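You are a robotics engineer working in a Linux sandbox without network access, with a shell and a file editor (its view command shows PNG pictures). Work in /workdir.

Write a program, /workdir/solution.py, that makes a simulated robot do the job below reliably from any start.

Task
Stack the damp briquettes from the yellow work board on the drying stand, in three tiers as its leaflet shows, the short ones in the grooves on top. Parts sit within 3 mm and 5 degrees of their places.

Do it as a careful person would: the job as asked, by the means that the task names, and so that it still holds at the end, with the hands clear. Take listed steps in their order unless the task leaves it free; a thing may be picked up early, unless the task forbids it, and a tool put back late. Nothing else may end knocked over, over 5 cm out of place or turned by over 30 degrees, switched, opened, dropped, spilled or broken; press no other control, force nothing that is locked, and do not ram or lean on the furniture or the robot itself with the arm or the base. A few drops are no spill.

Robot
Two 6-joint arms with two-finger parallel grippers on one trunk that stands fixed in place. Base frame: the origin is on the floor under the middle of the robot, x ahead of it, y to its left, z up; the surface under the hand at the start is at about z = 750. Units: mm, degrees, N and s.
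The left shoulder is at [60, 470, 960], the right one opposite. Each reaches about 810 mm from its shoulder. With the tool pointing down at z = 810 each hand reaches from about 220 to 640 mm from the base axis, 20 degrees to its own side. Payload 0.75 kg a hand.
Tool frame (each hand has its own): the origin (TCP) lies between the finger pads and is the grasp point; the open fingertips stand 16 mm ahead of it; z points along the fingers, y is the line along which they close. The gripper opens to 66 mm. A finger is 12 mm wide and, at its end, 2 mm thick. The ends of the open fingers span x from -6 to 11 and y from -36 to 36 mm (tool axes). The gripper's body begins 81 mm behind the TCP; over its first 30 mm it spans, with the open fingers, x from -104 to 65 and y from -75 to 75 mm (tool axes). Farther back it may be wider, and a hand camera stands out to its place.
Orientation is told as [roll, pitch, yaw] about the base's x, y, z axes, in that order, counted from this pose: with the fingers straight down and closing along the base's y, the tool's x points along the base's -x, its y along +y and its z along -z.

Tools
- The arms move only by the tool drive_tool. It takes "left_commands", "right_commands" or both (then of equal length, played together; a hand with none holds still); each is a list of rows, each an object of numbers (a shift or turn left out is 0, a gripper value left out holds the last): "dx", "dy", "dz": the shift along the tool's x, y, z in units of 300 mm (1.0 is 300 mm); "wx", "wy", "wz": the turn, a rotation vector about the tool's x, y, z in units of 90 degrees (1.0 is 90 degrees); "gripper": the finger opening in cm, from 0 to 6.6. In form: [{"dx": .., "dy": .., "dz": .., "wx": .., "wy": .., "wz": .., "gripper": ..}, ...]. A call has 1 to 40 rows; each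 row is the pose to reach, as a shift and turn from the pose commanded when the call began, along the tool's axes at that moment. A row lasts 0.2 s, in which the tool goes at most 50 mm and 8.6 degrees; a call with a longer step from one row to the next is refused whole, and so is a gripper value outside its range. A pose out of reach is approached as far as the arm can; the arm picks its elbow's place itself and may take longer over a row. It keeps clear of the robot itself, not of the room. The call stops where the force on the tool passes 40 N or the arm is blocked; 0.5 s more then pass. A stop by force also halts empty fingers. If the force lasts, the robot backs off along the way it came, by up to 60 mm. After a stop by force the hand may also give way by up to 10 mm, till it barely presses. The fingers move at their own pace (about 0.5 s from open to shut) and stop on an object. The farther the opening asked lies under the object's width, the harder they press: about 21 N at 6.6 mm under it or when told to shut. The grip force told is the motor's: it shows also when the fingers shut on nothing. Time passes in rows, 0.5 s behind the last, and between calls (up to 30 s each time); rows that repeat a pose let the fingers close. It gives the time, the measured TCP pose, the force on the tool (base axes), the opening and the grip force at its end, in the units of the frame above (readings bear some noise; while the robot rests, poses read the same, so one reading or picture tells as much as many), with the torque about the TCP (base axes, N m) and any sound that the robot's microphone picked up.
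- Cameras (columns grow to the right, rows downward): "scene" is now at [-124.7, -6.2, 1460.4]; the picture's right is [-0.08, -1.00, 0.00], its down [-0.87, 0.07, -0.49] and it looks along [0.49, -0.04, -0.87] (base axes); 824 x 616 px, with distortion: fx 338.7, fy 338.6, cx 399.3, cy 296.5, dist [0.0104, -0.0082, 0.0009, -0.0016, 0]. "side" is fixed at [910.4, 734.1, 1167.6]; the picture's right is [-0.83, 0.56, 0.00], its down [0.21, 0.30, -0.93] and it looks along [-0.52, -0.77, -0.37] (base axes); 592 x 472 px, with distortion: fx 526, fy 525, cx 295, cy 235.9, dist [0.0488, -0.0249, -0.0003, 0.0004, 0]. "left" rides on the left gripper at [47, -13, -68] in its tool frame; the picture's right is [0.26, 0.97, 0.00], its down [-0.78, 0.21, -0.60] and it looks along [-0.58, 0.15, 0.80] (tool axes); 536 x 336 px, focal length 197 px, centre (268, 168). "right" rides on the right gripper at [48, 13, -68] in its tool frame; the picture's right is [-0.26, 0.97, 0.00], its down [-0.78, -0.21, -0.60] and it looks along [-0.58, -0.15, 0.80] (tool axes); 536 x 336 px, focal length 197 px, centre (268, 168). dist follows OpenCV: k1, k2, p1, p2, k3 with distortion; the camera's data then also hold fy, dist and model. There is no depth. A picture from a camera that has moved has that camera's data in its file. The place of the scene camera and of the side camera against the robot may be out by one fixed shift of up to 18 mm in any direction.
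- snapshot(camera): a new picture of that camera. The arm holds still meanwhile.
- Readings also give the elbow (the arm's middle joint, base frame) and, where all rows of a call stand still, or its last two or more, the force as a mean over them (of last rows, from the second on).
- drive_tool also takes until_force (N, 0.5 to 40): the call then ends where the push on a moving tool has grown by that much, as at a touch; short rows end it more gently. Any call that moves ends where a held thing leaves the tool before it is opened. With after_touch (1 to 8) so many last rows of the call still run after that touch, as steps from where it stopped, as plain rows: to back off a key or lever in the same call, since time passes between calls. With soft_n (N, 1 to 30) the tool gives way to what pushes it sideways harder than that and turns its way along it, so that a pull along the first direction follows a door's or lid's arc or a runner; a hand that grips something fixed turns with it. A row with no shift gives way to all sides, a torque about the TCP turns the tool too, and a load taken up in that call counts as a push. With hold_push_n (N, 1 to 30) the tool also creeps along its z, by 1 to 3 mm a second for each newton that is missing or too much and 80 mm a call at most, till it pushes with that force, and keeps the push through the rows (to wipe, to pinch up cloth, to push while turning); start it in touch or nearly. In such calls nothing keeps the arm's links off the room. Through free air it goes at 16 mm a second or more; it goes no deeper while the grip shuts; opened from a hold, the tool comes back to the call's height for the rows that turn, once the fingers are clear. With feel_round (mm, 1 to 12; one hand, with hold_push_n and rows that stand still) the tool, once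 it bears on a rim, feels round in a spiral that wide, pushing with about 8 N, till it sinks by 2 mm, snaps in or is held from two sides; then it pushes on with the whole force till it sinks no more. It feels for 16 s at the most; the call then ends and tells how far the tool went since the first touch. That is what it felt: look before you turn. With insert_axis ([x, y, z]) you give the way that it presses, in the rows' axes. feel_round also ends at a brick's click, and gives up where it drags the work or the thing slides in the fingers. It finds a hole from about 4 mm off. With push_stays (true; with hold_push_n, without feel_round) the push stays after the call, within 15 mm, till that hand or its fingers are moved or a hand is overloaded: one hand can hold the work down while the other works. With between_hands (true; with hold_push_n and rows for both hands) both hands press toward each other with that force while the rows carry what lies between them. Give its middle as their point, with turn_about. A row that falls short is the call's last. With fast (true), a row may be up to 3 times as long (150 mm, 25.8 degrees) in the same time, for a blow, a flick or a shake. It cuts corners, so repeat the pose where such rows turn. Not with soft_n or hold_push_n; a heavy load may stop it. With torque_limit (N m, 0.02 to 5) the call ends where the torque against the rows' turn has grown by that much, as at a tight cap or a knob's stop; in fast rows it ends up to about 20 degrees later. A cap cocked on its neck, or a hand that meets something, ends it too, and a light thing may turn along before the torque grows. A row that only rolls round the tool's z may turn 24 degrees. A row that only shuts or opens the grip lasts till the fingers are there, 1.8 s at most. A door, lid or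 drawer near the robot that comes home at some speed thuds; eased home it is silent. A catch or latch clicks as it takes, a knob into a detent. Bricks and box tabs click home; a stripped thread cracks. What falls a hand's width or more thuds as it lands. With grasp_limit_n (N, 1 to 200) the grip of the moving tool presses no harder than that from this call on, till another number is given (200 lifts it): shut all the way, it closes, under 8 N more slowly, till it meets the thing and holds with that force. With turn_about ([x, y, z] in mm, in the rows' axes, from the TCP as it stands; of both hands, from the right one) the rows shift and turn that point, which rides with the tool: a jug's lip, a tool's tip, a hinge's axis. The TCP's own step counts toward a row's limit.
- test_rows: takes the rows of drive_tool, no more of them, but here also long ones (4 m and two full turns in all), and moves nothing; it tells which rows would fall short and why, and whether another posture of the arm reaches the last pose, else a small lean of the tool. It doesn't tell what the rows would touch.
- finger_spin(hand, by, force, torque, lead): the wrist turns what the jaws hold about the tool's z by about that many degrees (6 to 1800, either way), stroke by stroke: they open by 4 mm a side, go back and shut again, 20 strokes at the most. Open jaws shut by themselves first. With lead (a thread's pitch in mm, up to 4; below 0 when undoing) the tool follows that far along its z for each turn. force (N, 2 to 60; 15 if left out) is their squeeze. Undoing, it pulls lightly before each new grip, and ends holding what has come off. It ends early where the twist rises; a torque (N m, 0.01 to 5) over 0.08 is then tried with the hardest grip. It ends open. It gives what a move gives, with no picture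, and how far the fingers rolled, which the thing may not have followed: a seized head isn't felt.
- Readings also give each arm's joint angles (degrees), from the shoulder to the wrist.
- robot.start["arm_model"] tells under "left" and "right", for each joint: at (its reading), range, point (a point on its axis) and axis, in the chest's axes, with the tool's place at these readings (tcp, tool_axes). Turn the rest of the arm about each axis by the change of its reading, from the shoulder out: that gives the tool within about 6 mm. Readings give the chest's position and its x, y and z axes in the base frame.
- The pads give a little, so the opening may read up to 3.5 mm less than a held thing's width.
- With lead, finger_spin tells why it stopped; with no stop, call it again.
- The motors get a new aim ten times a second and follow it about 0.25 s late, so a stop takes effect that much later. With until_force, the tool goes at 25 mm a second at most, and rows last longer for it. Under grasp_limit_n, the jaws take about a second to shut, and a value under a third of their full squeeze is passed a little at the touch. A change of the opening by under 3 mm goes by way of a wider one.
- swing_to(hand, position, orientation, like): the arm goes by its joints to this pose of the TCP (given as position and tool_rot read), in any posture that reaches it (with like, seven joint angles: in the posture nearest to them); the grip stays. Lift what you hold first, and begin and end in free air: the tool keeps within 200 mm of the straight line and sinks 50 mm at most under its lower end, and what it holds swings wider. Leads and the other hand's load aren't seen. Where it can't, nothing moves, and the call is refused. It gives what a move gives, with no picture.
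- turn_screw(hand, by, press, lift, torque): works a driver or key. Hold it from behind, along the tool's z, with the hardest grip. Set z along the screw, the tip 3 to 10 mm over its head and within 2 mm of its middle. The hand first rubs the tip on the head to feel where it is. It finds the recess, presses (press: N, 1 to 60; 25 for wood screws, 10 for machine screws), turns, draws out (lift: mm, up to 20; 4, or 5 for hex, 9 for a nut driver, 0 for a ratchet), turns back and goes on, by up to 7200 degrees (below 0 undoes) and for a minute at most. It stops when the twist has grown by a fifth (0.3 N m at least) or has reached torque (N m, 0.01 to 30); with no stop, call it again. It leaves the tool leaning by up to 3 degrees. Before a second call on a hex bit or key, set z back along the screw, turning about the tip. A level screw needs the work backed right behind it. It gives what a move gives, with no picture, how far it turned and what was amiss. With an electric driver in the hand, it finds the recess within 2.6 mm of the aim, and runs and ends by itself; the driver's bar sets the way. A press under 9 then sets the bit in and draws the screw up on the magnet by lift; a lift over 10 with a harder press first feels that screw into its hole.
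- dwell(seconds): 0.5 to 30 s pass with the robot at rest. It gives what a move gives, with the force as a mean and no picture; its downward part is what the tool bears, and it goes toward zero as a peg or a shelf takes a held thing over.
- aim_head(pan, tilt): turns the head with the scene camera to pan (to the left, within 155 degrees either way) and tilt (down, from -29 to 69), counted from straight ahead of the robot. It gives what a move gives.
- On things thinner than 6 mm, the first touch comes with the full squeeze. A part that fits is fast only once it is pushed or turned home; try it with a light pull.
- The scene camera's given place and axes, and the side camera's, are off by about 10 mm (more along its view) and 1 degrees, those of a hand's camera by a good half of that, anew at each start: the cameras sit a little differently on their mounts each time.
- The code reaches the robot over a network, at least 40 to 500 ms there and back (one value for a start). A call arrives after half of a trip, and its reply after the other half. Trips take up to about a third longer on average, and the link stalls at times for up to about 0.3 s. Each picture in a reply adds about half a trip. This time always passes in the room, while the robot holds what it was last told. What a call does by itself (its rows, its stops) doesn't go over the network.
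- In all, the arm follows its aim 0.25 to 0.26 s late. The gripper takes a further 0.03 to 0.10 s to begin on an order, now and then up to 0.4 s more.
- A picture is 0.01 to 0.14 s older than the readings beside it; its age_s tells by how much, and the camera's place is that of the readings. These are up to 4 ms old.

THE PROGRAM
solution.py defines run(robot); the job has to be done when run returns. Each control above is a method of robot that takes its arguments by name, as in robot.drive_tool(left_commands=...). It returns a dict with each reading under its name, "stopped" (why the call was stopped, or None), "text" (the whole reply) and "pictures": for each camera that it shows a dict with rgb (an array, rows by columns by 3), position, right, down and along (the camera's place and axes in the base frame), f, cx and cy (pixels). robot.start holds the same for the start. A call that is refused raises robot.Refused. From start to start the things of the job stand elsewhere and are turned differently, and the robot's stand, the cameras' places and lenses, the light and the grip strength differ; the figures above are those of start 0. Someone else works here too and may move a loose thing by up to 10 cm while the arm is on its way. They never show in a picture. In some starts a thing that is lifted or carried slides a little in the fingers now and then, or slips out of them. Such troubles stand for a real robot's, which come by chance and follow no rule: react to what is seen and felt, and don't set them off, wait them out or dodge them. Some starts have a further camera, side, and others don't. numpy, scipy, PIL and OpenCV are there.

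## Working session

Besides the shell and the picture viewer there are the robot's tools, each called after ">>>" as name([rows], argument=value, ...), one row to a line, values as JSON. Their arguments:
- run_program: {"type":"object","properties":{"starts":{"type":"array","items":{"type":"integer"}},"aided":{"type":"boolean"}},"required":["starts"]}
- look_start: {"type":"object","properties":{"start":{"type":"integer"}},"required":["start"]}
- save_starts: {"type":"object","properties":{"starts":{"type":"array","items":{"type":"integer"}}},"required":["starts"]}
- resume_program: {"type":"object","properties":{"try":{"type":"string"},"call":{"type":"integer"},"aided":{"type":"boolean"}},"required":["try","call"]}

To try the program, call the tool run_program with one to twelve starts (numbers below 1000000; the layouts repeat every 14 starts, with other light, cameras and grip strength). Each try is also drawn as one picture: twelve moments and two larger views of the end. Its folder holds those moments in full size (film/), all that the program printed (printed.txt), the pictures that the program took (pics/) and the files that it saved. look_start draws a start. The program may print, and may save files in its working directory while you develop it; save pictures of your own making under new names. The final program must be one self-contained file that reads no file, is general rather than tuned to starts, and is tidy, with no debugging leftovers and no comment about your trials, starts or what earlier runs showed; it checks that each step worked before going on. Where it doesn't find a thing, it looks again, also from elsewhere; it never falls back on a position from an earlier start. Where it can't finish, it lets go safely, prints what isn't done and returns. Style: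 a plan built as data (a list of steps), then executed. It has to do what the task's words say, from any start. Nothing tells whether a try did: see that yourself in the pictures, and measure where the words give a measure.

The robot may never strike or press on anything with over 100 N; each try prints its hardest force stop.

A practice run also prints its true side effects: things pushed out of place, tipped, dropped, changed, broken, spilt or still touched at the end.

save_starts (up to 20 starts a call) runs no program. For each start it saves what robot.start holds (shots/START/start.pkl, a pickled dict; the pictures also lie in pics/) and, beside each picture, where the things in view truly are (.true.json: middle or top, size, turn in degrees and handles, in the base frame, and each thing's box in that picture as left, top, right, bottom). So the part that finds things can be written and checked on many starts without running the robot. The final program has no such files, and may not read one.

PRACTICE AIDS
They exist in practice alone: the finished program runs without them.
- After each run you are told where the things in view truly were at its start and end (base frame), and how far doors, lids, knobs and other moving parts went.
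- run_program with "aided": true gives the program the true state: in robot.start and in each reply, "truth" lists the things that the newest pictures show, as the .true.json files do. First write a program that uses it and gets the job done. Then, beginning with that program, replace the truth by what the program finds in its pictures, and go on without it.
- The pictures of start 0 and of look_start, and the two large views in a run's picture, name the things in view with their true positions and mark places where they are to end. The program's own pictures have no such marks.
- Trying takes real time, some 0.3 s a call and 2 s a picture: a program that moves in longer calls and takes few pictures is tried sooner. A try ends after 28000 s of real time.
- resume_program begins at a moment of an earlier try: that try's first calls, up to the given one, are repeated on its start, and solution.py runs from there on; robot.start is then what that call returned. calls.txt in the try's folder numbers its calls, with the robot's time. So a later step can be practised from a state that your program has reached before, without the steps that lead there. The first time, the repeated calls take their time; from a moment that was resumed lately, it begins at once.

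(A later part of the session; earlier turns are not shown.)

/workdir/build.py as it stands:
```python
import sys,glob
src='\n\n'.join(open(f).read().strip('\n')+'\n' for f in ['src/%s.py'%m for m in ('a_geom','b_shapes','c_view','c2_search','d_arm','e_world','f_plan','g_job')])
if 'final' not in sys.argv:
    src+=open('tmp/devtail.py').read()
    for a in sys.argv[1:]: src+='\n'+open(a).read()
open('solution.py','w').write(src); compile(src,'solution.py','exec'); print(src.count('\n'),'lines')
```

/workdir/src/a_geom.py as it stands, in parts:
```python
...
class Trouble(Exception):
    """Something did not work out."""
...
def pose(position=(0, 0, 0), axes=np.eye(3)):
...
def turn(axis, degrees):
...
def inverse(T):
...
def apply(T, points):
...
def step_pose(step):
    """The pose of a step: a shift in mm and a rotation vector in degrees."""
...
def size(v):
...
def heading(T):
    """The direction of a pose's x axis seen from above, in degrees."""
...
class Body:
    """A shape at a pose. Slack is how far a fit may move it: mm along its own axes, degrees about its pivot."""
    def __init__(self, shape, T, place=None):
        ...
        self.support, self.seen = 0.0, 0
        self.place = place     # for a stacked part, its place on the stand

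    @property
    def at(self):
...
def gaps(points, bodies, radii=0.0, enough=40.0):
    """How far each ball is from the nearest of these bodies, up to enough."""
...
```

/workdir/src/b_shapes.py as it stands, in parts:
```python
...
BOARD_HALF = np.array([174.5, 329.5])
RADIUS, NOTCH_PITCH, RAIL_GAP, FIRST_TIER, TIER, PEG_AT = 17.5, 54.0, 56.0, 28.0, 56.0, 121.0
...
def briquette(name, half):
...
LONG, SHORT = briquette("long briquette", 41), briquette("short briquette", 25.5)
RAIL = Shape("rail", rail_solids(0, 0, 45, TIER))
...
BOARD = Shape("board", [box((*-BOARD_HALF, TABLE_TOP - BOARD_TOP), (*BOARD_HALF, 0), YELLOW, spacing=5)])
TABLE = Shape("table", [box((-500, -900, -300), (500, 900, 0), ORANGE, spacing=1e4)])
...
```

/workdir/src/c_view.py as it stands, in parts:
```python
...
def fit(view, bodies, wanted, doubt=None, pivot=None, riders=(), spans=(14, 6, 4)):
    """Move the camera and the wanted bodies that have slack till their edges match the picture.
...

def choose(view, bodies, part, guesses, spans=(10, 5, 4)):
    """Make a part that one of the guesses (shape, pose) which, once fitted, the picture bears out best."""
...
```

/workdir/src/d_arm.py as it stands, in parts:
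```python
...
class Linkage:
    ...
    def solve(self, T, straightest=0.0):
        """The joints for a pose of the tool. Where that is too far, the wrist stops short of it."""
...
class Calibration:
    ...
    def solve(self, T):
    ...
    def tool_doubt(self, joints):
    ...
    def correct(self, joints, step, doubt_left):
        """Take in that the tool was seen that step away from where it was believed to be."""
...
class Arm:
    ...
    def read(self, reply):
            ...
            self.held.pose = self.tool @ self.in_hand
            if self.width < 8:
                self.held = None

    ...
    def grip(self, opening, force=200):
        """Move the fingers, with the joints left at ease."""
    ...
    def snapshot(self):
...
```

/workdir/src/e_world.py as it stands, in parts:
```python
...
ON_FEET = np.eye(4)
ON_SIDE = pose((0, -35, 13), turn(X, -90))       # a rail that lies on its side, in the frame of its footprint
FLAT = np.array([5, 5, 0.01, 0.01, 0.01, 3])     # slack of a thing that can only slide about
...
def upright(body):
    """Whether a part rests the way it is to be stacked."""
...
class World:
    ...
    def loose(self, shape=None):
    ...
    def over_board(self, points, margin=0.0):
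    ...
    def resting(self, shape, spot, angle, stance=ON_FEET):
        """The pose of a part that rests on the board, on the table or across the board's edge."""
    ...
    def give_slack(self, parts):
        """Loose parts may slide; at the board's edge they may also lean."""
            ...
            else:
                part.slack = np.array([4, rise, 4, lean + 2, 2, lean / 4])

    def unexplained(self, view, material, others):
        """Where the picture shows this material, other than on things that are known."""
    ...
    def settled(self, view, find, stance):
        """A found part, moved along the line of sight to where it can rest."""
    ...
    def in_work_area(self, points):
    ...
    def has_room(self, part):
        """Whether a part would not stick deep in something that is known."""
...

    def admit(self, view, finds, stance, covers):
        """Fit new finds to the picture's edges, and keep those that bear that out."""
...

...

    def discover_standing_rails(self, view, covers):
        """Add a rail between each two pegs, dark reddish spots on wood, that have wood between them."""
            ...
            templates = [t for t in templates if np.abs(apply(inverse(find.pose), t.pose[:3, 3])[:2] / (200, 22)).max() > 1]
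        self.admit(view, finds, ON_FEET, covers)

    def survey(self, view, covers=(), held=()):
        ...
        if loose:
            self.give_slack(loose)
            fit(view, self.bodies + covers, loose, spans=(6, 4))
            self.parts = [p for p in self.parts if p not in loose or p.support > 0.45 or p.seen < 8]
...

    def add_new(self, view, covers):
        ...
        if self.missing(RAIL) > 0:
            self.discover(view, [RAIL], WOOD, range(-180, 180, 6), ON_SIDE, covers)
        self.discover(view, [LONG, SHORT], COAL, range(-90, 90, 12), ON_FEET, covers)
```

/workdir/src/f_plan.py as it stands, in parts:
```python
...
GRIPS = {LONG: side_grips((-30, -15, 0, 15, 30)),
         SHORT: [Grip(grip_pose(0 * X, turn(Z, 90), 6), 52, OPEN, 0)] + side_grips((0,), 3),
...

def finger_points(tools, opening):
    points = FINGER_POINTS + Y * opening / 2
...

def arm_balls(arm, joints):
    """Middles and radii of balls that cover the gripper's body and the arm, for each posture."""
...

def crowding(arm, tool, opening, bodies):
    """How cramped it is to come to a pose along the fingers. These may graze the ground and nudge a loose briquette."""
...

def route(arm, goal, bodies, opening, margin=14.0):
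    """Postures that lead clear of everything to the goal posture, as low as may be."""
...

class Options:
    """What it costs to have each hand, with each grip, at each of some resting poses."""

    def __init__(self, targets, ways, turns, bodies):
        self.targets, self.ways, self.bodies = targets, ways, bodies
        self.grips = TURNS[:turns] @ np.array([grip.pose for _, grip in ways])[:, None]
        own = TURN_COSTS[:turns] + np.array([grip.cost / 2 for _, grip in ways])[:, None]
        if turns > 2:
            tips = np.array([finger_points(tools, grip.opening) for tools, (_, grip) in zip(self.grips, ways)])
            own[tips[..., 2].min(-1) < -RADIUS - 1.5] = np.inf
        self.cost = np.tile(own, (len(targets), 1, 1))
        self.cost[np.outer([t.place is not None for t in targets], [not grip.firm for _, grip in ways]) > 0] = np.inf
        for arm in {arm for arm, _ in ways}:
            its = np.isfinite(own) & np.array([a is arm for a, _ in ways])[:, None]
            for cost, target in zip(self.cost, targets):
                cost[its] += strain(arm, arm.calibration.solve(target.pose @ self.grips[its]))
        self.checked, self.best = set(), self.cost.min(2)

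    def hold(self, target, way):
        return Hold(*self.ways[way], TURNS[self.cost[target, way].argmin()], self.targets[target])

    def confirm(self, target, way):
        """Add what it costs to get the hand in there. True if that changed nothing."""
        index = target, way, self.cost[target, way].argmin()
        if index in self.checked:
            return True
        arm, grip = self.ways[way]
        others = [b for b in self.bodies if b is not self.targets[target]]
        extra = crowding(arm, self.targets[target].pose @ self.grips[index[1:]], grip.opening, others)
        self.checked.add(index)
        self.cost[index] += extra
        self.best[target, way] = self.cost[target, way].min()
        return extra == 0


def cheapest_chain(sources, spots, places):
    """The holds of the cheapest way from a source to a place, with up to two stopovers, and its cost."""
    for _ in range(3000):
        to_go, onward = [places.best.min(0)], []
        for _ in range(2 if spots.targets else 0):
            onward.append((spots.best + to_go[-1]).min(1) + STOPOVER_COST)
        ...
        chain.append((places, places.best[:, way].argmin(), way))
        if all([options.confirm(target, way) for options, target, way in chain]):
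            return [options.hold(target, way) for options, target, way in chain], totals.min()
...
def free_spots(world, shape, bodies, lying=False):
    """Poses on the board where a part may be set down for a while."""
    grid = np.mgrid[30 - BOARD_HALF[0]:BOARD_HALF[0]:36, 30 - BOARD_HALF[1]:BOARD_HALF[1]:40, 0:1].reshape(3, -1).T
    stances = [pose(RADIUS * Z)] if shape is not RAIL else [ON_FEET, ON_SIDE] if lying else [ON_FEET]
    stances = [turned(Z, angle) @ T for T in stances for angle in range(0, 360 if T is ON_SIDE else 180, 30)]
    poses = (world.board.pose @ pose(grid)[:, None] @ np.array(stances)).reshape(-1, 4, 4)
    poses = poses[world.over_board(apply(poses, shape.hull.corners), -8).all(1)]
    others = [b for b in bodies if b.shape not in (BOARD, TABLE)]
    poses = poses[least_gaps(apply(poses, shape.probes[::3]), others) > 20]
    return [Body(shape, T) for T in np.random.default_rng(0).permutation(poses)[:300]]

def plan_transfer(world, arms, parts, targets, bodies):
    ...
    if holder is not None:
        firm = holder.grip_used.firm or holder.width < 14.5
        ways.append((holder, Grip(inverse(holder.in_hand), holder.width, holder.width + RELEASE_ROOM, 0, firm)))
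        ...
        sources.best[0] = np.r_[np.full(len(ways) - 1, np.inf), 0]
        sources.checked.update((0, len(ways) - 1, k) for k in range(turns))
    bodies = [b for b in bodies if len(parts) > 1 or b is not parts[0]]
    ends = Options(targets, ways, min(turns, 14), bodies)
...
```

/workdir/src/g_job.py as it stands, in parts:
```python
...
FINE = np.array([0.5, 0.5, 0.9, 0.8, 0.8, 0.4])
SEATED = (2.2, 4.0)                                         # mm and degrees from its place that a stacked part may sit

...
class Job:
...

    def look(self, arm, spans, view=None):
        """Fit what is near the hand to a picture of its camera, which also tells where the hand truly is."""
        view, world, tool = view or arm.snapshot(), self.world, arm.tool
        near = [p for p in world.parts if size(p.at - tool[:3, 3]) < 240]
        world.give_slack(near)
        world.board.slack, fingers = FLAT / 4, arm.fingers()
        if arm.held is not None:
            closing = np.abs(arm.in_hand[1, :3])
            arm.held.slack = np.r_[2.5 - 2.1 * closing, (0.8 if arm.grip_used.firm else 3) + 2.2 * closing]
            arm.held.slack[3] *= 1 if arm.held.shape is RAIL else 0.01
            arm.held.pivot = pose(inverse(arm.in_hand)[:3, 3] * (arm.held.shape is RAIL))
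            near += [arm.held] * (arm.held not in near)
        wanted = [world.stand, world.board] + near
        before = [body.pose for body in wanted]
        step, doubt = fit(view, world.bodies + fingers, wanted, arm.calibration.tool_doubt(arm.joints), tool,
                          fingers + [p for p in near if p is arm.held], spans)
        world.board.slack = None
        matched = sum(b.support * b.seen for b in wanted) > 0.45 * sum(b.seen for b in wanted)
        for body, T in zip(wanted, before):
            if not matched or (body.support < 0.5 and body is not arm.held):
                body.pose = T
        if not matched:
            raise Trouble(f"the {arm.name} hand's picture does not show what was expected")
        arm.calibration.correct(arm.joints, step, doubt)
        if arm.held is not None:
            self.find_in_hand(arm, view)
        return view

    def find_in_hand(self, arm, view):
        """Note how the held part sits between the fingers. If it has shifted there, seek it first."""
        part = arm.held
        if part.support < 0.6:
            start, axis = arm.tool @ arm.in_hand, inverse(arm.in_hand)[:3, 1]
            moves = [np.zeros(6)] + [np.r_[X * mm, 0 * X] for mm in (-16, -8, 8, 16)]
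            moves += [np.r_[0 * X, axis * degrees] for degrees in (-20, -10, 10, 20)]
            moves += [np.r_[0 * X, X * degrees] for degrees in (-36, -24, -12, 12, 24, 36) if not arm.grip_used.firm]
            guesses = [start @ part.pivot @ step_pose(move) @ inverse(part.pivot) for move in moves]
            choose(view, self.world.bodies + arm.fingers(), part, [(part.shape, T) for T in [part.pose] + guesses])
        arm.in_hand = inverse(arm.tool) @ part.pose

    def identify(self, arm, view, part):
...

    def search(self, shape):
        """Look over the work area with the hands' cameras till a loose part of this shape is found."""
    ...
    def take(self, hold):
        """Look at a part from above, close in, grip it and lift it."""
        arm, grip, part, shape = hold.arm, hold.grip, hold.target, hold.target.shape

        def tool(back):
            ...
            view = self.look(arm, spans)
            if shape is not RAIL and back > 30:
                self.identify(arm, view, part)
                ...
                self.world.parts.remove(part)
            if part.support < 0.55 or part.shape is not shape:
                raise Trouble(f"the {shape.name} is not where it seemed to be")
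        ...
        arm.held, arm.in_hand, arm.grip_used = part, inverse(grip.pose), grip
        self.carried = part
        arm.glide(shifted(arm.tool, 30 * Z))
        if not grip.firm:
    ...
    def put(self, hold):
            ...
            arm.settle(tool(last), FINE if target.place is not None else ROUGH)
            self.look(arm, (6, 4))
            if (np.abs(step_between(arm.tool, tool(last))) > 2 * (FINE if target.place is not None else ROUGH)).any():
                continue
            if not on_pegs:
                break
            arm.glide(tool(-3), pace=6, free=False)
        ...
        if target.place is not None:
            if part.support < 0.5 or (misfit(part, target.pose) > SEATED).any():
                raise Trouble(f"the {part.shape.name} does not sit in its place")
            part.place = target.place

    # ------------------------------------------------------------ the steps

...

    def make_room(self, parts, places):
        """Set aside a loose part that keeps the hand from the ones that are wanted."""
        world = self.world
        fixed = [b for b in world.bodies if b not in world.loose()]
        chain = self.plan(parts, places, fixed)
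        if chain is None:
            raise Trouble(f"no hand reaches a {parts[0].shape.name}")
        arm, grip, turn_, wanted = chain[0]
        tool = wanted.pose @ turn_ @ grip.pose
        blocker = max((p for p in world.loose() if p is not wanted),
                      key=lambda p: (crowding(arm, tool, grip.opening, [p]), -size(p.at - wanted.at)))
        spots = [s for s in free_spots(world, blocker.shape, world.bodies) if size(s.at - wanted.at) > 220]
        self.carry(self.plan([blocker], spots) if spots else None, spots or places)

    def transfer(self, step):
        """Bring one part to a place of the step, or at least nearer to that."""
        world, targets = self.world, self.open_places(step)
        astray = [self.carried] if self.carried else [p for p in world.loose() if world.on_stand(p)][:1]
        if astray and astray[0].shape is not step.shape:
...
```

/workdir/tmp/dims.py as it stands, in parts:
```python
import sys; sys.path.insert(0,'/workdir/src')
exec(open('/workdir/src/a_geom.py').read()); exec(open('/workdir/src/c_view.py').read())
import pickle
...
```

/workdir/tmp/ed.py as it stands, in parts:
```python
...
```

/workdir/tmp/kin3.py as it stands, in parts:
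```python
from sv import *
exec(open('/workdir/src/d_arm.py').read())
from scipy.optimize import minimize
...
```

```bash
cd /workdir/tmp && export OMP_NUM_THREADS=1 OPENBLAS_NUM_THREADS=1; python3 - <<'E'
exec(open('ed.py').read())
between('src/c_view.py','def choose(',None,'''def choose(view, bodies, part, rivals, spans=(10, 5, 4), lead=0.0):
    """Let a fitted part take the shape and pose of a rival, if the picture bears that out better by this lead."""
    def score(body):
        return (2 * body.support - 1) * body.seen

    for rival in rivals:
        fit(view, [b for b in bodies if b is not part] + [rival], [rival], spans=spans)
    best = max(rivals, key=score)
    if score(best) > score(part) + lead:
        part.shape, part.pose, part.support, part.seen = best.shape, best.pose, best.support, best.seen
''')
sub('src/a_geom.py',"""        self.place = place     # for a stacked part, its place on the stand
""","""        self.place = place     # for a stacked part, its place on the stand
        self.twins = []        # other poses in which it would look much the same from afar
""")
between('src/e_world.py','    def admit(','    def discover_standing_rails','''    def admit(self, view, finds, stances, covers):
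        """Fit new finds to the picture's edges, each in the stance that suits it best, and keep those that match."""
        new = [self.settled(view, find, stances[0]) for find in finds]
        if new:
            fit(view, self.bodies + covers + new, self.give_slack(new), spans=(10, 5, 4))
        for part, find in zip(new, finds):
            if len(stances) > 1:
                twins = [self.settled(view, find, stance) for stance in stances]
                choose(view, self.bodies + covers, part, self.give_slack(twins))
                part.twins = [twin.pose for twin in twins]
            if part.support > 0.5 and part.seen > 8 and self.in_work_area(part.at) and self.has_room(part):
                self.parts.append(part)

    def discover(self, view, shapes, material, headings, stances, covers):
        """Add the parts of these shapes that the picture shows and that are not yet known."""
        image = self.unexplained(view, material, self.bodies + covers)
        guesses = [(shape, self.resting(shape, spot, angle, stances[0]))
                   for spot in self.spots(view, image, RADIUS, 70) for shape in shapes for angle in headings]
        self.admit(view, search(view, image, guesses, 40, 0.45), stances, covers)

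''')
sub('src/e_world.py',"self.admit(view, finds, ON_FEET, covers)","self.admit(view, finds, [ON_FEET], covers)",
"range(-180, 180, 6), ON_SIDE, covers)","range(-180, 180, 6), [ON_SIDE, ON_FEET], covers)",
"range(-90, 90, 12), ON_FEET, covers)","range(-90, 90, 12), [ON_FEET], covers)",
"""                part.slack = np.array([4, rise, 4, lean + 2, 2, lean / 4])
""","""                part.slack = np.array([4, rise, 4, lean + 2, 2, lean / 4])
        return parts
""",
"""            self.give_slack(loose)
            fit(view, self.bodies + covers, loose, spans=(6, 4))""","""            fit(view, self.bodies + covers, self.give_slack(loose), spans=(6, 4))""")
between('src/g_job.py','    def look(','    def search(','''    def look(self, arm, spans, view=None):
        """Fit what is near the hand to a picture of its camera, which also tells where the hand truly is."""
        view, world, tool = view or arm.snapshot(), self.world, arm.tool
        near = [p for p in world.parts if size(p.at - tool[:3, 3]) < 240 and p is not arm.held]
        wanted, fingers = [world.stand, world.board] + world.give_slack(near), arm.fingers()
        before, world.board.slack = [body.pose for body in wanted], FLAT / 4
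        step, doubt = fit(view, world.bodies + fingers, wanted, arm.calibration.tool_doubt(arm.joints), tool,
                          fingers + [p for p in world.parts if p is arm.held], spans)
        world.board.slack = None
        matched = sum((b.support - 0.45) * b.seen for b in wanted) > -5
        for body, T in zip(wanted, before):
            if not matched or body.support < 0.5:
                body.pose = T
        if not matched:
            raise Trouble(f"the {arm.name} hand's picture does not show what was expected")
        arm.calibration.correct(arm.joints, step, doubt)
        if arm.held is not None:
            self.find_in_hand(arm, view)
        return view

    def find_in_hand(self, arm, view):
        """See how the held part sits between the fingers. If it has shifted there, seek it farther afield."""
        part, bodies = arm.held, self.world.bodies + arm.fingers()
        start, (closing, tcp) = arm.tool @ arm.in_hand, inverse(arm.in_hand)[:3, 1::2].T
        view.pose, part.pose, part.pivot = arm.tool @ arm.mount, start, pose(tcp * (part.shape is RAIL))
        part.slack = np.r_[2.5 - 2.1 * np.abs(closing), (0.8 if arm.grip_used.firm else 3) + 2.2 * np.abs(closing)]
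        part.slack[3] *= 1 if part.shape is RAIL else 0.01
        fit(view, bodies, [part], spans=(10, 5, 4))
        if part.support < 0.7:
            moves = [np.zeros(6)] + [np.r_[X * mm, 0 * X] for mm in (-16, -8, 8, 16)]
            moves += [np.r_[0 * X, closing * degrees] for degrees in (-20, -10, 10, 20)]
            moves += [np.r_[0 * X, X * degrees] for degrees in (-36, -24, -12, 12, 24, 36) if not arm.grip_used.firm]
            rivals = [Body(part.shape, start @ part.pivot @ step_pose(move) @ inverse(part.pivot)) for move in moves]
            for rival in rivals:
                rival.pivot, rival.slack = part.pivot, part.slack * (1.5 if arm.grip_used.firm else 2.5)
            choose(view, bodies, part, rivals, (20, 10, 5, 4), lead=10)
        if part.support < 0.45:
            part.pose = start
        arm.in_hand = inverse(arm.tool) @ part.pose

    def identify(self, arm, view, part):
        """Make sure from close by whether a briquette is long or short, or whether a rail stands or lies."""
        rivals = [Body(RAIL, T) for T in part.twins] if part.shape is RAIL else [
            Body(shape, part.pose @ pose(X * mm)) for shape in (LONG, SHORT) for mm in (-15.5, 15.5)]
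        if rivals:
            choose(view, self.world.bodies + arm.fingers(), part, self.world.give_slack(rivals), (22, 8, 4), lead=5)

''')
sub('src/g_job.py',"""        arm, grip, part, shape = hold.arm, hold.grip, hold.target, hold.target.shape
""","""        arm, grip, part = hold.arm, hold.grip, hold.target
        shape, stance = part.shape, upright(part)
""",
"if shape is not RAIL and back > 30:","if back > 30:",
"if part.support < 0.55 or part.shape is not shape:","if part.support < 0.55 or part.shape is not shape or upright(part) != stance:",
"""        self.carried = part
""","""        self.carried, part.twins = part, []
""",
"SEATED = (2.2, 4.0)                                         # mm and degrees from its place that a stacked part may sit",
"SEATED = {LONG: (2.4, 4), SHORT: (2.8, 4), RAIL: (4, 4)}    # mm and degrees from its place that a part may seem to sit",
"(misfit(part, target.pose) > SEATED).any()","(misfit(part, target.pose) > SEATED[part.shape]).any()",
"""            part.place = target.place
""","""            part.place = target.place
            part.pose = target.pose if on_pegs else part.pose
""",
"""            self.look(arm, (6, 4))
""","""            self.look(arm, (6, 4))
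            if part.support < 0.45 and target.place is not None:
                arm.grip_used = arm.grip_used._replace(firm=None)
                raise Trouble(f"it is not clear how the {part.shape.name} sits in the hand")
""")
sub('src/f_plan.py',"firm = holder.grip_used.firm or holder.width < 14.5","firm = holder.grip_used.firm or (holder.grip_used.firm is not None and holder.width < 14.5)",
"for _ in range(3000):","for _ in range(8000):",
"if all([options.confirm(target, way) for options, target, way in chain]):","if all(options.confirm(target, way) for options, target, way in chain[-1:] + chain[:-1]):",
"cost[its] += strain(arm, arm.calibration.solve(target.pose @ self.grips[its]))","cost[its] += strain(arm, arm.calibration.solve(target.pose @ self.grips[its])) * (1 + (target.place is not None))")
sub('src/d_arm.py',"if self.width < 8:","if self.width < 5:")
between('src/g_job.py','    def make_room(','    def transfer(','''    def make_room(self, parts, places):
        """Set aside a loose part that is in the way of those that are wanted."""
        world = self.world
        chain = self.plan(parts, places, [b for b in world.bodies if b not in world.loose()])
        if chain is None:
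            raise Trouble(f"no hand reaches a {parts[0].shape.name}")

        def hindrance(body):
            return sum(min(crowding(h.arm, h.target.pose @ h.turn @ h.grip.pose, h.grip.opening, [body]), 50)
                       + max(22 - gaps(apply(h.target.pose, h.target.shape.probes), [body]).min(), 0) for h in chain)

        blocker = max((p for p in world.loose() if p is not chain[0].target), key=hindrance, default=None)
        spots = [s for s in free_spots(world, blocker.shape, world.bodies)[:80] if not hindrance(s)] if blocker else []
        if not spots:
            raise Trouble(f"there is no room to handle a {parts[0].shape.name}")
        self.carry(self.plan([blocker], spots), spots)

''')
E
python3 t2.py 6 13; (python3 p1.py 0 1 2 3 4 5 6 > o1.txt &  python3 p1.py 7 8 9 10 11 12 13 > o2.txt; wait; cat o1.txt o2.txt)
```

```text
6 [12, 3, 4] rails ['85/133', '82/117', '82/101', '84/115'] [] 11s
13 [12, 3, 4] rails ['85/129', '79/87', '82/106', '95/80'] ['long@[ 621. -174.] off 11 True', 'rail@[602.  80.] off 8 False'] 9s
0: l l l l | l l | l l r r | l [[641 -24] rPIN46/e38>rPIN46/e43>l15/e59>l15/e86] | r r r [[ 274 -111] r15/e106>r15/e40>l15/e42>l19/e109] | r r [[ 516 -196] r0/e56>r24/e46>l24/e52>l0/e86] | 18s max 6.2
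1: l l l l | l l | l r l l | l l | r r r [[ 712 -149] r46/e39>r45/e45>l15/e36>l19/e101] | r r [[ 566 -196] r32/e67>r32/e41>l24/e30>l0/e77] | 14s max 5.7
2: l r l l | l l | l r l l | l l | r r r [[ 652 -209] r32/e41>r30/e43>l15/e52>l19/e101] | r r [[ 302 -349] r30/e122>r30/e41>l12/e41>l0/e75] | 4s max 1.5
3: l l l l | l l | l r l l | l l | r l [[386 -61] r15/e77>r15/e105>l15/e44>l19/e99] [[665 -75] r43/e31>r30/e61>l19/e43>l15/e101] | r [[ 410 -148] r0/e76>r0/e85>l24/e53>l0/e85] [[ 518 -149] r12/e26>r0/e85>l24/e53>l0/e94] | 9s max 3.3
4: l l r l | l l | l r l l | [[617  59] lPIN39/e49>lPIN39/e50>l15/e79>l15/e66] [[664  59] lPIN46/e37>lPIN46/e114>l15/e94>l15/e51] | r r r BLOCKED [[ 739 -181] r48/e33>r0/e78>l45/e39>l45/e100] | r r BLOCKED FAIL(shor [[616.0, -245.0]]) | 32s max 10.6
5: l r l l | l l | l r l l | l l | r r r [[ 680 -165] r38/e41>r30/e43>l15/e52>l19/e100] | r r none | 3s max 1.6
6: l r l l | l l | l r l l | l [[627 -89] rPIN39/e52>rPIN39/e45>l15/e57>l15/e75] | r r r [[ 253 -218] r30/e128>r30/e44>l15/e52>l19/e101] | r r r | 5s max 3.0
7: l l l l | l l | r l r r | l l | r l r r | r r [[ 523 -126] r12/e46>r24/e46>l24/e52>l0/e86] | 12s max 2.3
8: l r l l | l l | r l l r | l [[611   0] lPIN46/e44>lPIN46/e65>l0/e103>l0/e61] | l r r [[ 310 -126] r32/e105>r32/e45>l19/e54>l15/e80] | r r r | 12s max 6.6
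9: r l r l | l l | l r l r | l l | l r l r | r r r | 3s max 1.5
10: l l l r | l l | r l l l | l l | r r [[ 280 -314] r30/e118>r30/e40>l15/e55>l19/e109] r | r r none | 12s max 5.0
11: l l l l | l l | l l r l | l l | r l l [[679 -72] r50/e33>r45/e47>l0/e54>l0/e82] | l [[ 253 -222] r12/e111>r0/e85>l24/e53>l0/e85] [[ 517 -147] r12/e26>r0/e85>l24/e53>l0/e95] | 5s max 1.1
12: l l r l | l l | l l r l | BLOCKED l [[599  19] lPIN39/e43>lPIN39/e69>l0/e78>l0/e62] | r r r [[ 692 -159] r38/e41>r30/e43>l30/e36>l32/e101] | r r r | 5s max 2.4
13: l r l l | l l | l r l l | l [[602  80] lLEG25/e47>lLEG25/e51>lLEG45/e43>lLEG45/e60>l0/e97>l0/e61] | r r r [[ 330 -161] r30/e111>r30/e42>l15/e52>l15/e80] | r r r | 9s max 5.0
```

```bash
cd /workdir/tmp && export OMP_NUM_THREADS=1 OPENBLAS_NUM_THREADS=1; cat p2.py | head -40
```

```text
import sys
exec(open('p1.py').read().split("for st in map")[0])
def setup(st):
    r=R(); r.start=pickle.load(open(f'../shots/{st}/start.pkl','rb')); arms=[Arm(r,h) for h in('left','right')]
    TB=true_bodies(st); w=World.__new__(World); w.stand,w.board,w.table=TB[:3]; w.platform=Body(PLATFORM,pose())
    w.parts=TB[3:]+[Body(SHORT,T) for n,T in W[st] if 'short' in n]; w.clutter=[Body(SH[n],T) for n,T in W[st] if 'short' not in n]
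    return w,arms
if __name__=='__main__':
  for st in range(14):
    w,arms=setup(st)
    for p in w.parts:
        if p.at[0]<585 or p.shape is RAIL: continue
        ways=[(a,g) for a in arms for g in GRIPS[p.shape]]
        o=Options([p],ways,len(TURNS),[b for b in w.bodies if b.place is None and b.shape is not RAIL])
        idx=np.argwhere(np.isfinite(o.cost)); c0=o.cost.min(); best=(np.inf,); why={}
        for i in sorted(map(tuple,idx),key=lambda i:o.cost[i])[:150]:
            a,g=ways[i[1]]; T=o.tools[i]; ex=crowding(a,T,g.opening,[b for b in o.bodies if b is not p])
            if np.isinf(ex):
                for b in o.bodies:
                    if b is not p and np.isinf(crowding(a,T,g.opening,[b])): why[b.shape.name[:5]]=why.get(b.shape.name[:5],0)+1
            best=min(best,(o.cost[i]+ex,a.name,int(ROLLS[i[2]//2]),round(float(a.calibration.solve(T)[2])),g.opening))
        print(st,p.shape.name[:5],p.at.round(),round(heading(p.pose)),'n',len(idx),'%.1f'%c0,'best %.1f'%best[0],best[1:],why)
```

```bash
cd /workdir/tmp && export OMP_NUM_THREADS=1 OPENBLAS_NUM_THREADS=1; cat > p4.py <<'E'
from p2 import *
w,arms=setup(4); S=w.stand.pose
plan=[]
for k in range(3):
    plan+=places(LONG,S,(-81,-27,27,81),(0,),45.5+56*k,90)
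    if k<2: plan+=places(RAIL,S,(0,),(-28,28),28+56*k,0)
G=places(SHORT,S,(-54,0,54),(0,),45.5+112+22.3,90)
sh=sorted(w.loose(SHORT),key=lambda p:-p.at[0]); print([p.at.round() for p in sh],[g.at.round() for g in G])
w.parts=plan+G[1:]+sh[:1]
ways=[(a,g) for a in arms for g in GRIPS[SHORT]]
def full(targets,turns,B):
    o=Options(targets,ways,turns,B)
    for t in range(len(targets)):
        for k in range(len(ways)):
            while np.isfinite(o.best[t,k]) and not o.confirm(t,k): pass
    return o
def show(o,t=0): print([(k,ways[k][0].name[0],round(o.best[t,k],1),int(ROLLS[o.cost[t,k].argmin()//2])) for k in range(len(ways)) if np.isfinite(o.best[t,k])])
show(full(sh[:1],22,w.bodies)); show(full(G[:1],14,w.bodies))
o=Options(G[:1],ways,14,w.bodies); show(o)
t=time.time(); print(plan_transfer(w,arms,sh[:1],G[:1],w.bodies),time.time()-t)
sp=free_spots(w,SHORT,w.bodies[:-1]); o=Options(sp,ways,10,w.bodies[:-1]); n=len(ways)//2
print(len(sp),[(k,int(np.isfinite(o.best[:,k]).sum())) for k in range(len(ways))])
E
python3 p4.py | sed 's/np.float64//g'
```

```text
[array([ 616., -245.,  776.]), array([ 510., -245.,  776.]), array([ 402., -243.,  777.])] [array([419., 113., 939.]), array([419.,  59., 939.]), array([419.,   5., 939.])]
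[(32, 'r', (5.9), -12), (33, 'r', (4.5), -12), (34, 'r', (5.9), -12), (35, 'r', (4.6), -12), (36, 'r', (2.8), -12), (37, 'r', (4.3), -12), (38, 'r', (5.1), -12), (39, 'r', (3.3), -12), (40, 'r', (4.8), -12), (44, 'r', (5.6), 12), (45, 'r', (4.3), 12), (46, 'r', (5.5), 12), (47, 'r', (5.2), 12), (48, 'r', (3.5), 12), (49, 'r', (5.2), 12), (50, 'r', (7.3), 12), (51, 'r', (5.6), 12), (52, 'r', (6.5), 12)]
[(0, 'l', (0.3), 0), (15, 'l', (5.1), 0)]
[(0, 'l', (0.3), 0), (1, 'l', (5.6), 12), (2, 'l', (6.1), 12), (3, 'l', (7.5), 12), (4, 'l', (3.8), 0), (5, 'l', (4.3), 0), (6, 'l', (5.8), 0), (7, 'l', (2.4), 0), (8, 'l', (2.9), 0), (9, 'l', (4.4), 0), (10, 'l', (1.9), 0), (11, 'l', (2.4), 0), (12, 'l', (3.9), 0), (13, 'l', (1.8), 0), (14, 'l', (2.3), 0), (15, 'l', (3.9), 0), (16, 'l', (2.4), -12), (17, 'l', (3.0), -12), (18, 'l', (4.6), -12), (19, 'l', (3.1), 0), (20, 'l', (3.6), 0), (21, 'l', (5.1), 0), (22, 'l', (3.8), 0), (23, 'l', (4.3), 0), (24, 'l', (5.8), 0), (25, 'l', (5.1), 0), (26, 'l', (5.6), 0), (27, 'l', (7.0), 0), (29, 'r', (13.3), 12), (30, 'r', (9.1), 24), (31, 'r', (10.4), 24), (33, 'r', (7.8), 24), (34, 'r', (8.3), 33), (36, 'r', (9.6), 24), (37, 'r', (7.4), 33), (40, 'r', (9.8), 33), (46, 'r', (10.0), -33), (48, 'r', (9.4), -24), (49, 'r', (7.5), -33), (51, 'r', (7.5), -24), (52, 'r', (7.7), -33), (53, 'r', (12.8), -12), (54, 'r', (12.8), -12), (55, 'r', (9.7), -24)]
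None 11.075757503509521
300 [(0, 132), (1, 109), (2, 132), (3, 136), (4, 147), (5, 172), (6, 174), (7, 148), (8, 167), (9, 170), (10, 131), (11, 152), (12, 152), (13, 115), (14, 133), (15, 133), (16, 136), (17, 153), (18, 153), (19, 150), (20, 169), (21, 169), (22, 150), (23, 171), (24, 173), (25, 107), (26, 111), (27, 130), (28, 103), (29, 87), (30, 104), (31, 105), (32, 110), (33, 132), (34, 133), (35, 120), (36, 135), (37, 135), (38, 106), (39, 123), (40, 123), (41, 86), (42, 106), (43, 106), (44, 108), (45, 124), (46, 126), (47, 120), (48, 134), (49, 134), (50, 114), (51, 132), (52, 132), (53, 86), (54, 88), (55, 100)]
```

```bash
cd /workdir/tmp && export OMP_NUM_THREADS=1 OPENBLAS_NUM_THREADS=1; python3 - <<'E'
exec(open('ed.py').read())
between('src/f_plan.py','def finger_points(','def arm_balls','''def finger_points(tools, openings):
    points = FINGER_POINTS + Y * np.asarray(openings)[..., None, None] / 2
    return apply(tools, np.concatenate([points, points * (1, -1, 1)], -2))


''')
between('src/f_plan.py','def crowding(','def route(','''def crowding(arm, tools, openings, bodies):
    """How cramped it is to come to each pose along the fingers. These may graze the ground or a loose briquette."""
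    count, tools = len(tools), (tools[:, None] @ pose(np.outer([0, -12, -30, -60], Z))).reshape(-1, 4, 4)
    middles, radii = arm_balls(arm, arm.calibration.solve(tools))
    gap = least_gaps(middles, bodies, radii).reshape(count, -1).min(1)
    cost = np.where(gap > 4, np.maximum(14 - gap, 0) / 5, np.inf)
    points = finger_points(tools, np.repeat(openings, 4)).reshape(count, -1, 3)
    ground = [b for b in bodies if b.shape in (BOARD, TABLE)]
    soft = [b for b in bodies if b.shape in (LONG, SHORT) and b.place is None]
    for group, least in ((ground, -1.5), (soft, -6), ([b for b in bodies if b not in ground + soft], 1)):
        left = np.isfinite(cost)
        gap = least_gaps(points[left], group)
        cost[left] += np.where(gap > least, 0.6 * np.maximum(4 - gap, 0), np.inf)
    return cost


''')
between('src/f_plan.py','class Options:','def cheapest_chain','''class Options:
    """What it costs to have each hand, with each grip and turn, at each of some resting poses."""

    def __init__(self, targets, ways, turns, bodies):
        self.targets, self.ways, self.bodies = targets, ways, bodies
        self.grips = TURNS[:turns] @ np.array([grip.pose for _, grip in ways])[:, None]
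        self.openings = np.array([grip.opening for _, grip in ways])
        own = TURN_COSTS[:turns] + np.array([grip.cost / 2 for _, grip in ways])[:, None]
        if turns > 2:
            own[finger_points(self.grips, self.openings[:, None])[..., 2].min(-1) < -RADIUS - 1.5] = np.inf
        self.cost = np.tile(own, (len(targets), 1, 1))
        self.cost[np.outer([t.place is not None for t in targets], [not grip.firm for _, grip in ways]) > 0] = np.inf
        for arm in {arm for arm, _ in ways}:
            its = np.isfinite(own) & self.ways_of(arm)
            for cost, target in zip(self.cost, targets):
                weight = 1 if target.place is None else 2
                cost[its] += weight * strain(arm, arm.calibration.solve(target.pose @ self.grips[its]))
        self.known, self.best = np.zeros(self.cost.shape, bool), self.cost.min(2)

    def ways_of(self, arm):
        return np.array([[a is arm] for a, _ in self.ways])

    def hold(self, target, way):
        return Hold(*self.ways[way], TURNS[self.cost[target, way].argmin()], self.targets[target])

    def confirm(self, target, way):
        """Whether the cost of a way is final. If not, add what it costs to get the hand in, also for the next best."""
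        arm, body, cost, known = self.ways[way][0], self.targets[target], self.cost[target], self.known[target]
        if known[way, cost[way].argmin()]:
            return True
        rank = np.where(self.ways_of(arm) & ~known, cost, np.inf)
        rank[way] -= 1000
        some = np.unravel_index(np.argsort(rank, axis=None)[:min(30, np.isfinite(rank).sum())], rank.shape)
        cost[some] += crowding(arm, body.pose @ self.grips[some], self.openings[some[0]],
                               [b for b in self.bodies if b is not body])
        known[some], self.best[target] = True, cost.min(1)
        return False


''')
sub('src/f_plan.py',"for _ in range(8000):","for _ in range(2000):",
"""        sources.checked.update((0, len(ways) - 1, k) for k in range(turns))
""","""        sources.known[:] = True
""")
sub('src/g_job.py',"min(crowding(h.arm, h.target.pose @ h.turn @ h.grip.pose, h.grip.opening, [body]), 50)",
"min(crowding(h.arm, (h.target.pose @ h.turn @ h.grip.pose)[None], [h.grip.opening], [body])[0], 50)")
E
(python3 p1.py 0 1 2 3 4 5 6 > o1.txt &  python3 p1.py 7 8 9 10 11 12 13 > o2.txt; wait; cat o1.txt o2.txt | sed 's/.*| \(.*|.*|\)/\1/' )
```

```text
r r r [[ 274 -111] r15/e106>r15/e40>l15/e42>l19/e109] | r r [[ 516 -196] r0/e56>r24/e46>l24/e52>l0/e86] | 10s max 3.7
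r r r [[ 712 -149] r46/e39>r45/e45>l15/e36>l19/e101] | r r [[ 566 -196] r32/e67>r32/e41>l24/e30>l0/e77] | 15s max 4.3
r r r [[ 652 -209] r32/e41>r30/e43>l15/e52>l19/e101] | r r [[ 302 -349] r30/e122>r30/e41>l12/e41>l0/e75] | 8s max 2.2
r l [[386 -61] r15/e77>r15/e105>l15/e44>l19/e99] [[665 -75] r43/e31>r30/e61>l19/e43>l15/e101] | r [[ 410 -148] r0/e76>r0/e85>l24/e53>l0/e85] [[ 518 -149] r12/e26>r0/e85>l24/e53>l0/e94] | 15s max 3.8
r r r BLOCKED [[ 739 -181] r48/e33>r0/e78>l45/e39>l45/e100] | r r BLOCKED FAIL(shor [[616.0, -245.0]]) | 22s max 9.9
r r r [[ 680 -165] r38/e41>r30/e43>l15/e52>l19/e100] | r r none | 5s max 2.0
r r r [[ 253 -218] r30/e128>r30/e44>l15/e52>l19/e101] | r r r | 7s max 3.2
r l r r | r r [[ 523 -126] r12/e46>r24/e46>l24/e52>l0/e86] | 7s max 1.4
l r r [[ 310 -126] r32/e105>r32/e45>l19/e54>l15/e80] | r r r | 8s max 3.0
l r l r | r r r | 5s max 1.5
r r [[ 280 -314] r30/e118>r30/e40>l15/e55>l19/e109] r | r r none | 12s max 4.8
r l l [[679 -72] r50/e33>r45/e47>l0/e54>l0/e82] | l [[ 253 -222] r12/e111>r0/e85>l24/e53>l0/e85] [[ 517 -147] r12/e26>r0/e85>l24/e53>l0/e95] | 9s max 2.1
r r r [[ 692 -159] r38/e41>r30/e43>l30/e36>l32/e101] | r r r | 8s max 3.3
r r r [[ 330 -161] r30/e111>r30/e42>l15/e52>l15/e80] | r r r | 10s max 4.5
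```

```bash
cd /workdir/tmp && export OMP_NUM_THREADS=1 OPENBLAS_NUM_THREADS=1; cat >> p4.py <<'E'
B=w.bodies[:-1]
grid=[(x,y,a) for x in range(365,660,25) for y in range(-200,130,20) for a in range(0,180,30)]
sp=[Body(SHORT,pose((x,y,776.5),turn(Z,a))) for x,y,a in grid]
sp=[s for s in sp if least_gaps(apply(s.pose,SHORT.probes)[None],[b for b in B if b.shape not in (BOARD,TABLE)])[0]>10]
o=Options(sp,ways,14,B); out=[]
for t in range(len(sp)):
    r=[]
    for sl in (slice(0,n),slice(n,2*n)):
        while np.isfinite(o.best[t,sl].min()) and not o.confirm(t,sl.start+o.best[t,sl].argmin()): pass
        r.append(o.best[t,sl].min())
        if not np.isfinite(r[-1]): break
    if np.isfinite(r[-1]): out.append((round(sum(r),1),sp[t].at[:2].tolist(),round(heading(sp[t].pose))))
print(len(sp),len(out),sorted(out)[:30])
E
time python3 p4.py | sed 's/np.float64//g' | tail -1
```

```text
770 20 [((5.8), [365.0, -140.0], 150), ((6.5), [365.0, -160.0], 150), ((7.2), [365.0, -120.0], 150), ((7.5), [365.0, -160.0], 120), ((8.1), [365.0, -180.0], 150), ((8.6), [365.0, -140.0], 120), ((9.4), [365.0, -180.0], 120), ((10.4), [365.0, -120.0], 120), ((10.7), [365.0, -120.0], 0), ((10.9), [365.0, -140.0], 0), ((11.2), [365.0, -200.0], 150), ((12.2), [365.0, -180.0], 90), ((13.1), [365.0, -160.0], 0), ((13.3), [365.0, -120.0], 30), ((13.8), [365.0, -120.0], 60), ((14.7), [365.0, -140.0], 60), ((14.9), [365.0, -140.0], 90), ((19.6), [565.0, 20.0], 120), ((20.1), [590.0, 20.0], 90), ((24.7), [565.0, 20.0], 30)]
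real	0m17.612s
user	0m16.453s
sys	0m0.094s
```

```bash
cd /workdir/tmp && export OMP_NUM_THREADS=1 OPENBLAS_NUM_THREADS=1; python3 - <<'E'
exec(open('ed.py').read())
sub('src/f_plan.py',"""    grid = np.mgrid[30 - BOARD_HALF[0]:BOARD_HALF[0]:36, 30 - BOARD_HALF[1]:BOARD_HALF[1]:40, 0:1].reshape(3, -1).T
""","""    x, y = BOARD_HALF - (25, 45)
    grid = np.mgrid[-x:x:9j, -y:y:15j, 0:1].reshape(3, -1).T
""",
"""    poses = poses[world.over_board(apply(poses, shape.hull.corners), -8).all(1)]
""","""    if shape is RAIL:
        poses = poses[world.over_board(apply(poses, shape.hull.corners), -8).all(1)]
""",
"return [Body(shape, T) for T in np.random.default_rng(0).permutation(poses)[:300]]","return [Body(shape, T) for T in poses]")
sub('src/g_job.py',"free_spots(world, blocker.shape, world.bodies)[:80] if","free_spots(world, blocker.shape, world.bodies)[::5] if")
E
(python3 p1.py 4 0 1  > o1.txt &  python3 p1.py 3 11 13 > o2.txt; wait; cat o1.txt o2.txt )
```

```text
4: l l r l | l l | l r l l | [[617  59] lPIN39/e47>lPIN39/e84>l0/e76>l0/e50] [[664  59] lPIN39/e26>lPIN39/e42>l15/e92>l15/e51] | r r r BLOCKED [[ 739 -181] r48/e33>r12/e95>l45/e37>l46/e102] | r r [[ 616 -245] r32/e62>r30/e75>l45/e37>l45/e50>l12/e40>l0/e53] | 15s max 5.1
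0: l l l l | l l | l l r r | l [[641 -24] rPIN46/e37>rPIN46/e33>l15/e63>l15/e86] | r r r [[ 274 -111] r15/e106>r15/e47>l30/e50>l32/e116] | r r [[ 516 -196] r0/e56>r24/e53>l24/e44>l0/e86] | 16s max 5.0
1: l l l l | l l | l r l l | l l | r r r [[ 712 -149] r46/e39>r45/e38>l15/e42>l19/e101] | r r [[ 566 -196] r32/e67>r32/e32>l24/e36>l0/e77] | 18s max 5.3
3: l l l l | l l | l r l l | l l | r l [[386 -61] r15/e75>r15/e81>l15/e41>l19/e99] [[665 -75] r43/e31>r30/e94>l0/e46>l0/e92] | r [[ 410 -148] r0/e76>r0/e96>l24/e48>l0/e85] [[ 518 -149] r12/e26>r0/e96>l24/e48>l0/e94] | 16s max 4.2
11: l l l l | l l | l l r l | l l | r l l [[679 -72] r50/e33>r45/e53>l0/e46>l0/e82] | l [[ 253 -222] r12/e111>r0/e96>l24/e48>l0/e85] [[ 517 -147] r12/e26>r0/e96>l24/e48>l0/e95] | 10s max 2.5
13: l r l l | l l | l r l l | l [[602  80] lLEG25/e47>lLEG25/e54>lLEG45/e50>lLEG45/e58>l0/e95>l0/e61] | r r r [[ 330 -161] r30/e111>r30/e49>l15/e44>l15/e80] | r r r | 10s max 4.1
```

```bash
cd /workdir && df -h . | tail -1; du -sh runs/008_start0 runs/008_start0/*; ls runs/008_start0/pics | head -5; head -3 runs/008_start0/calls.txt; python3 build.py
```

```text
/dev/vda        252G  1.9G   80G   3% /
40M	runs/008_start0
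000_left.json
000_left.png
000_right.json
000_right.png
000_scene.json
1 3.2 s drive_tool
2 6.3 s drive_tool
3 7.5 s swing_to
1637 lines
```

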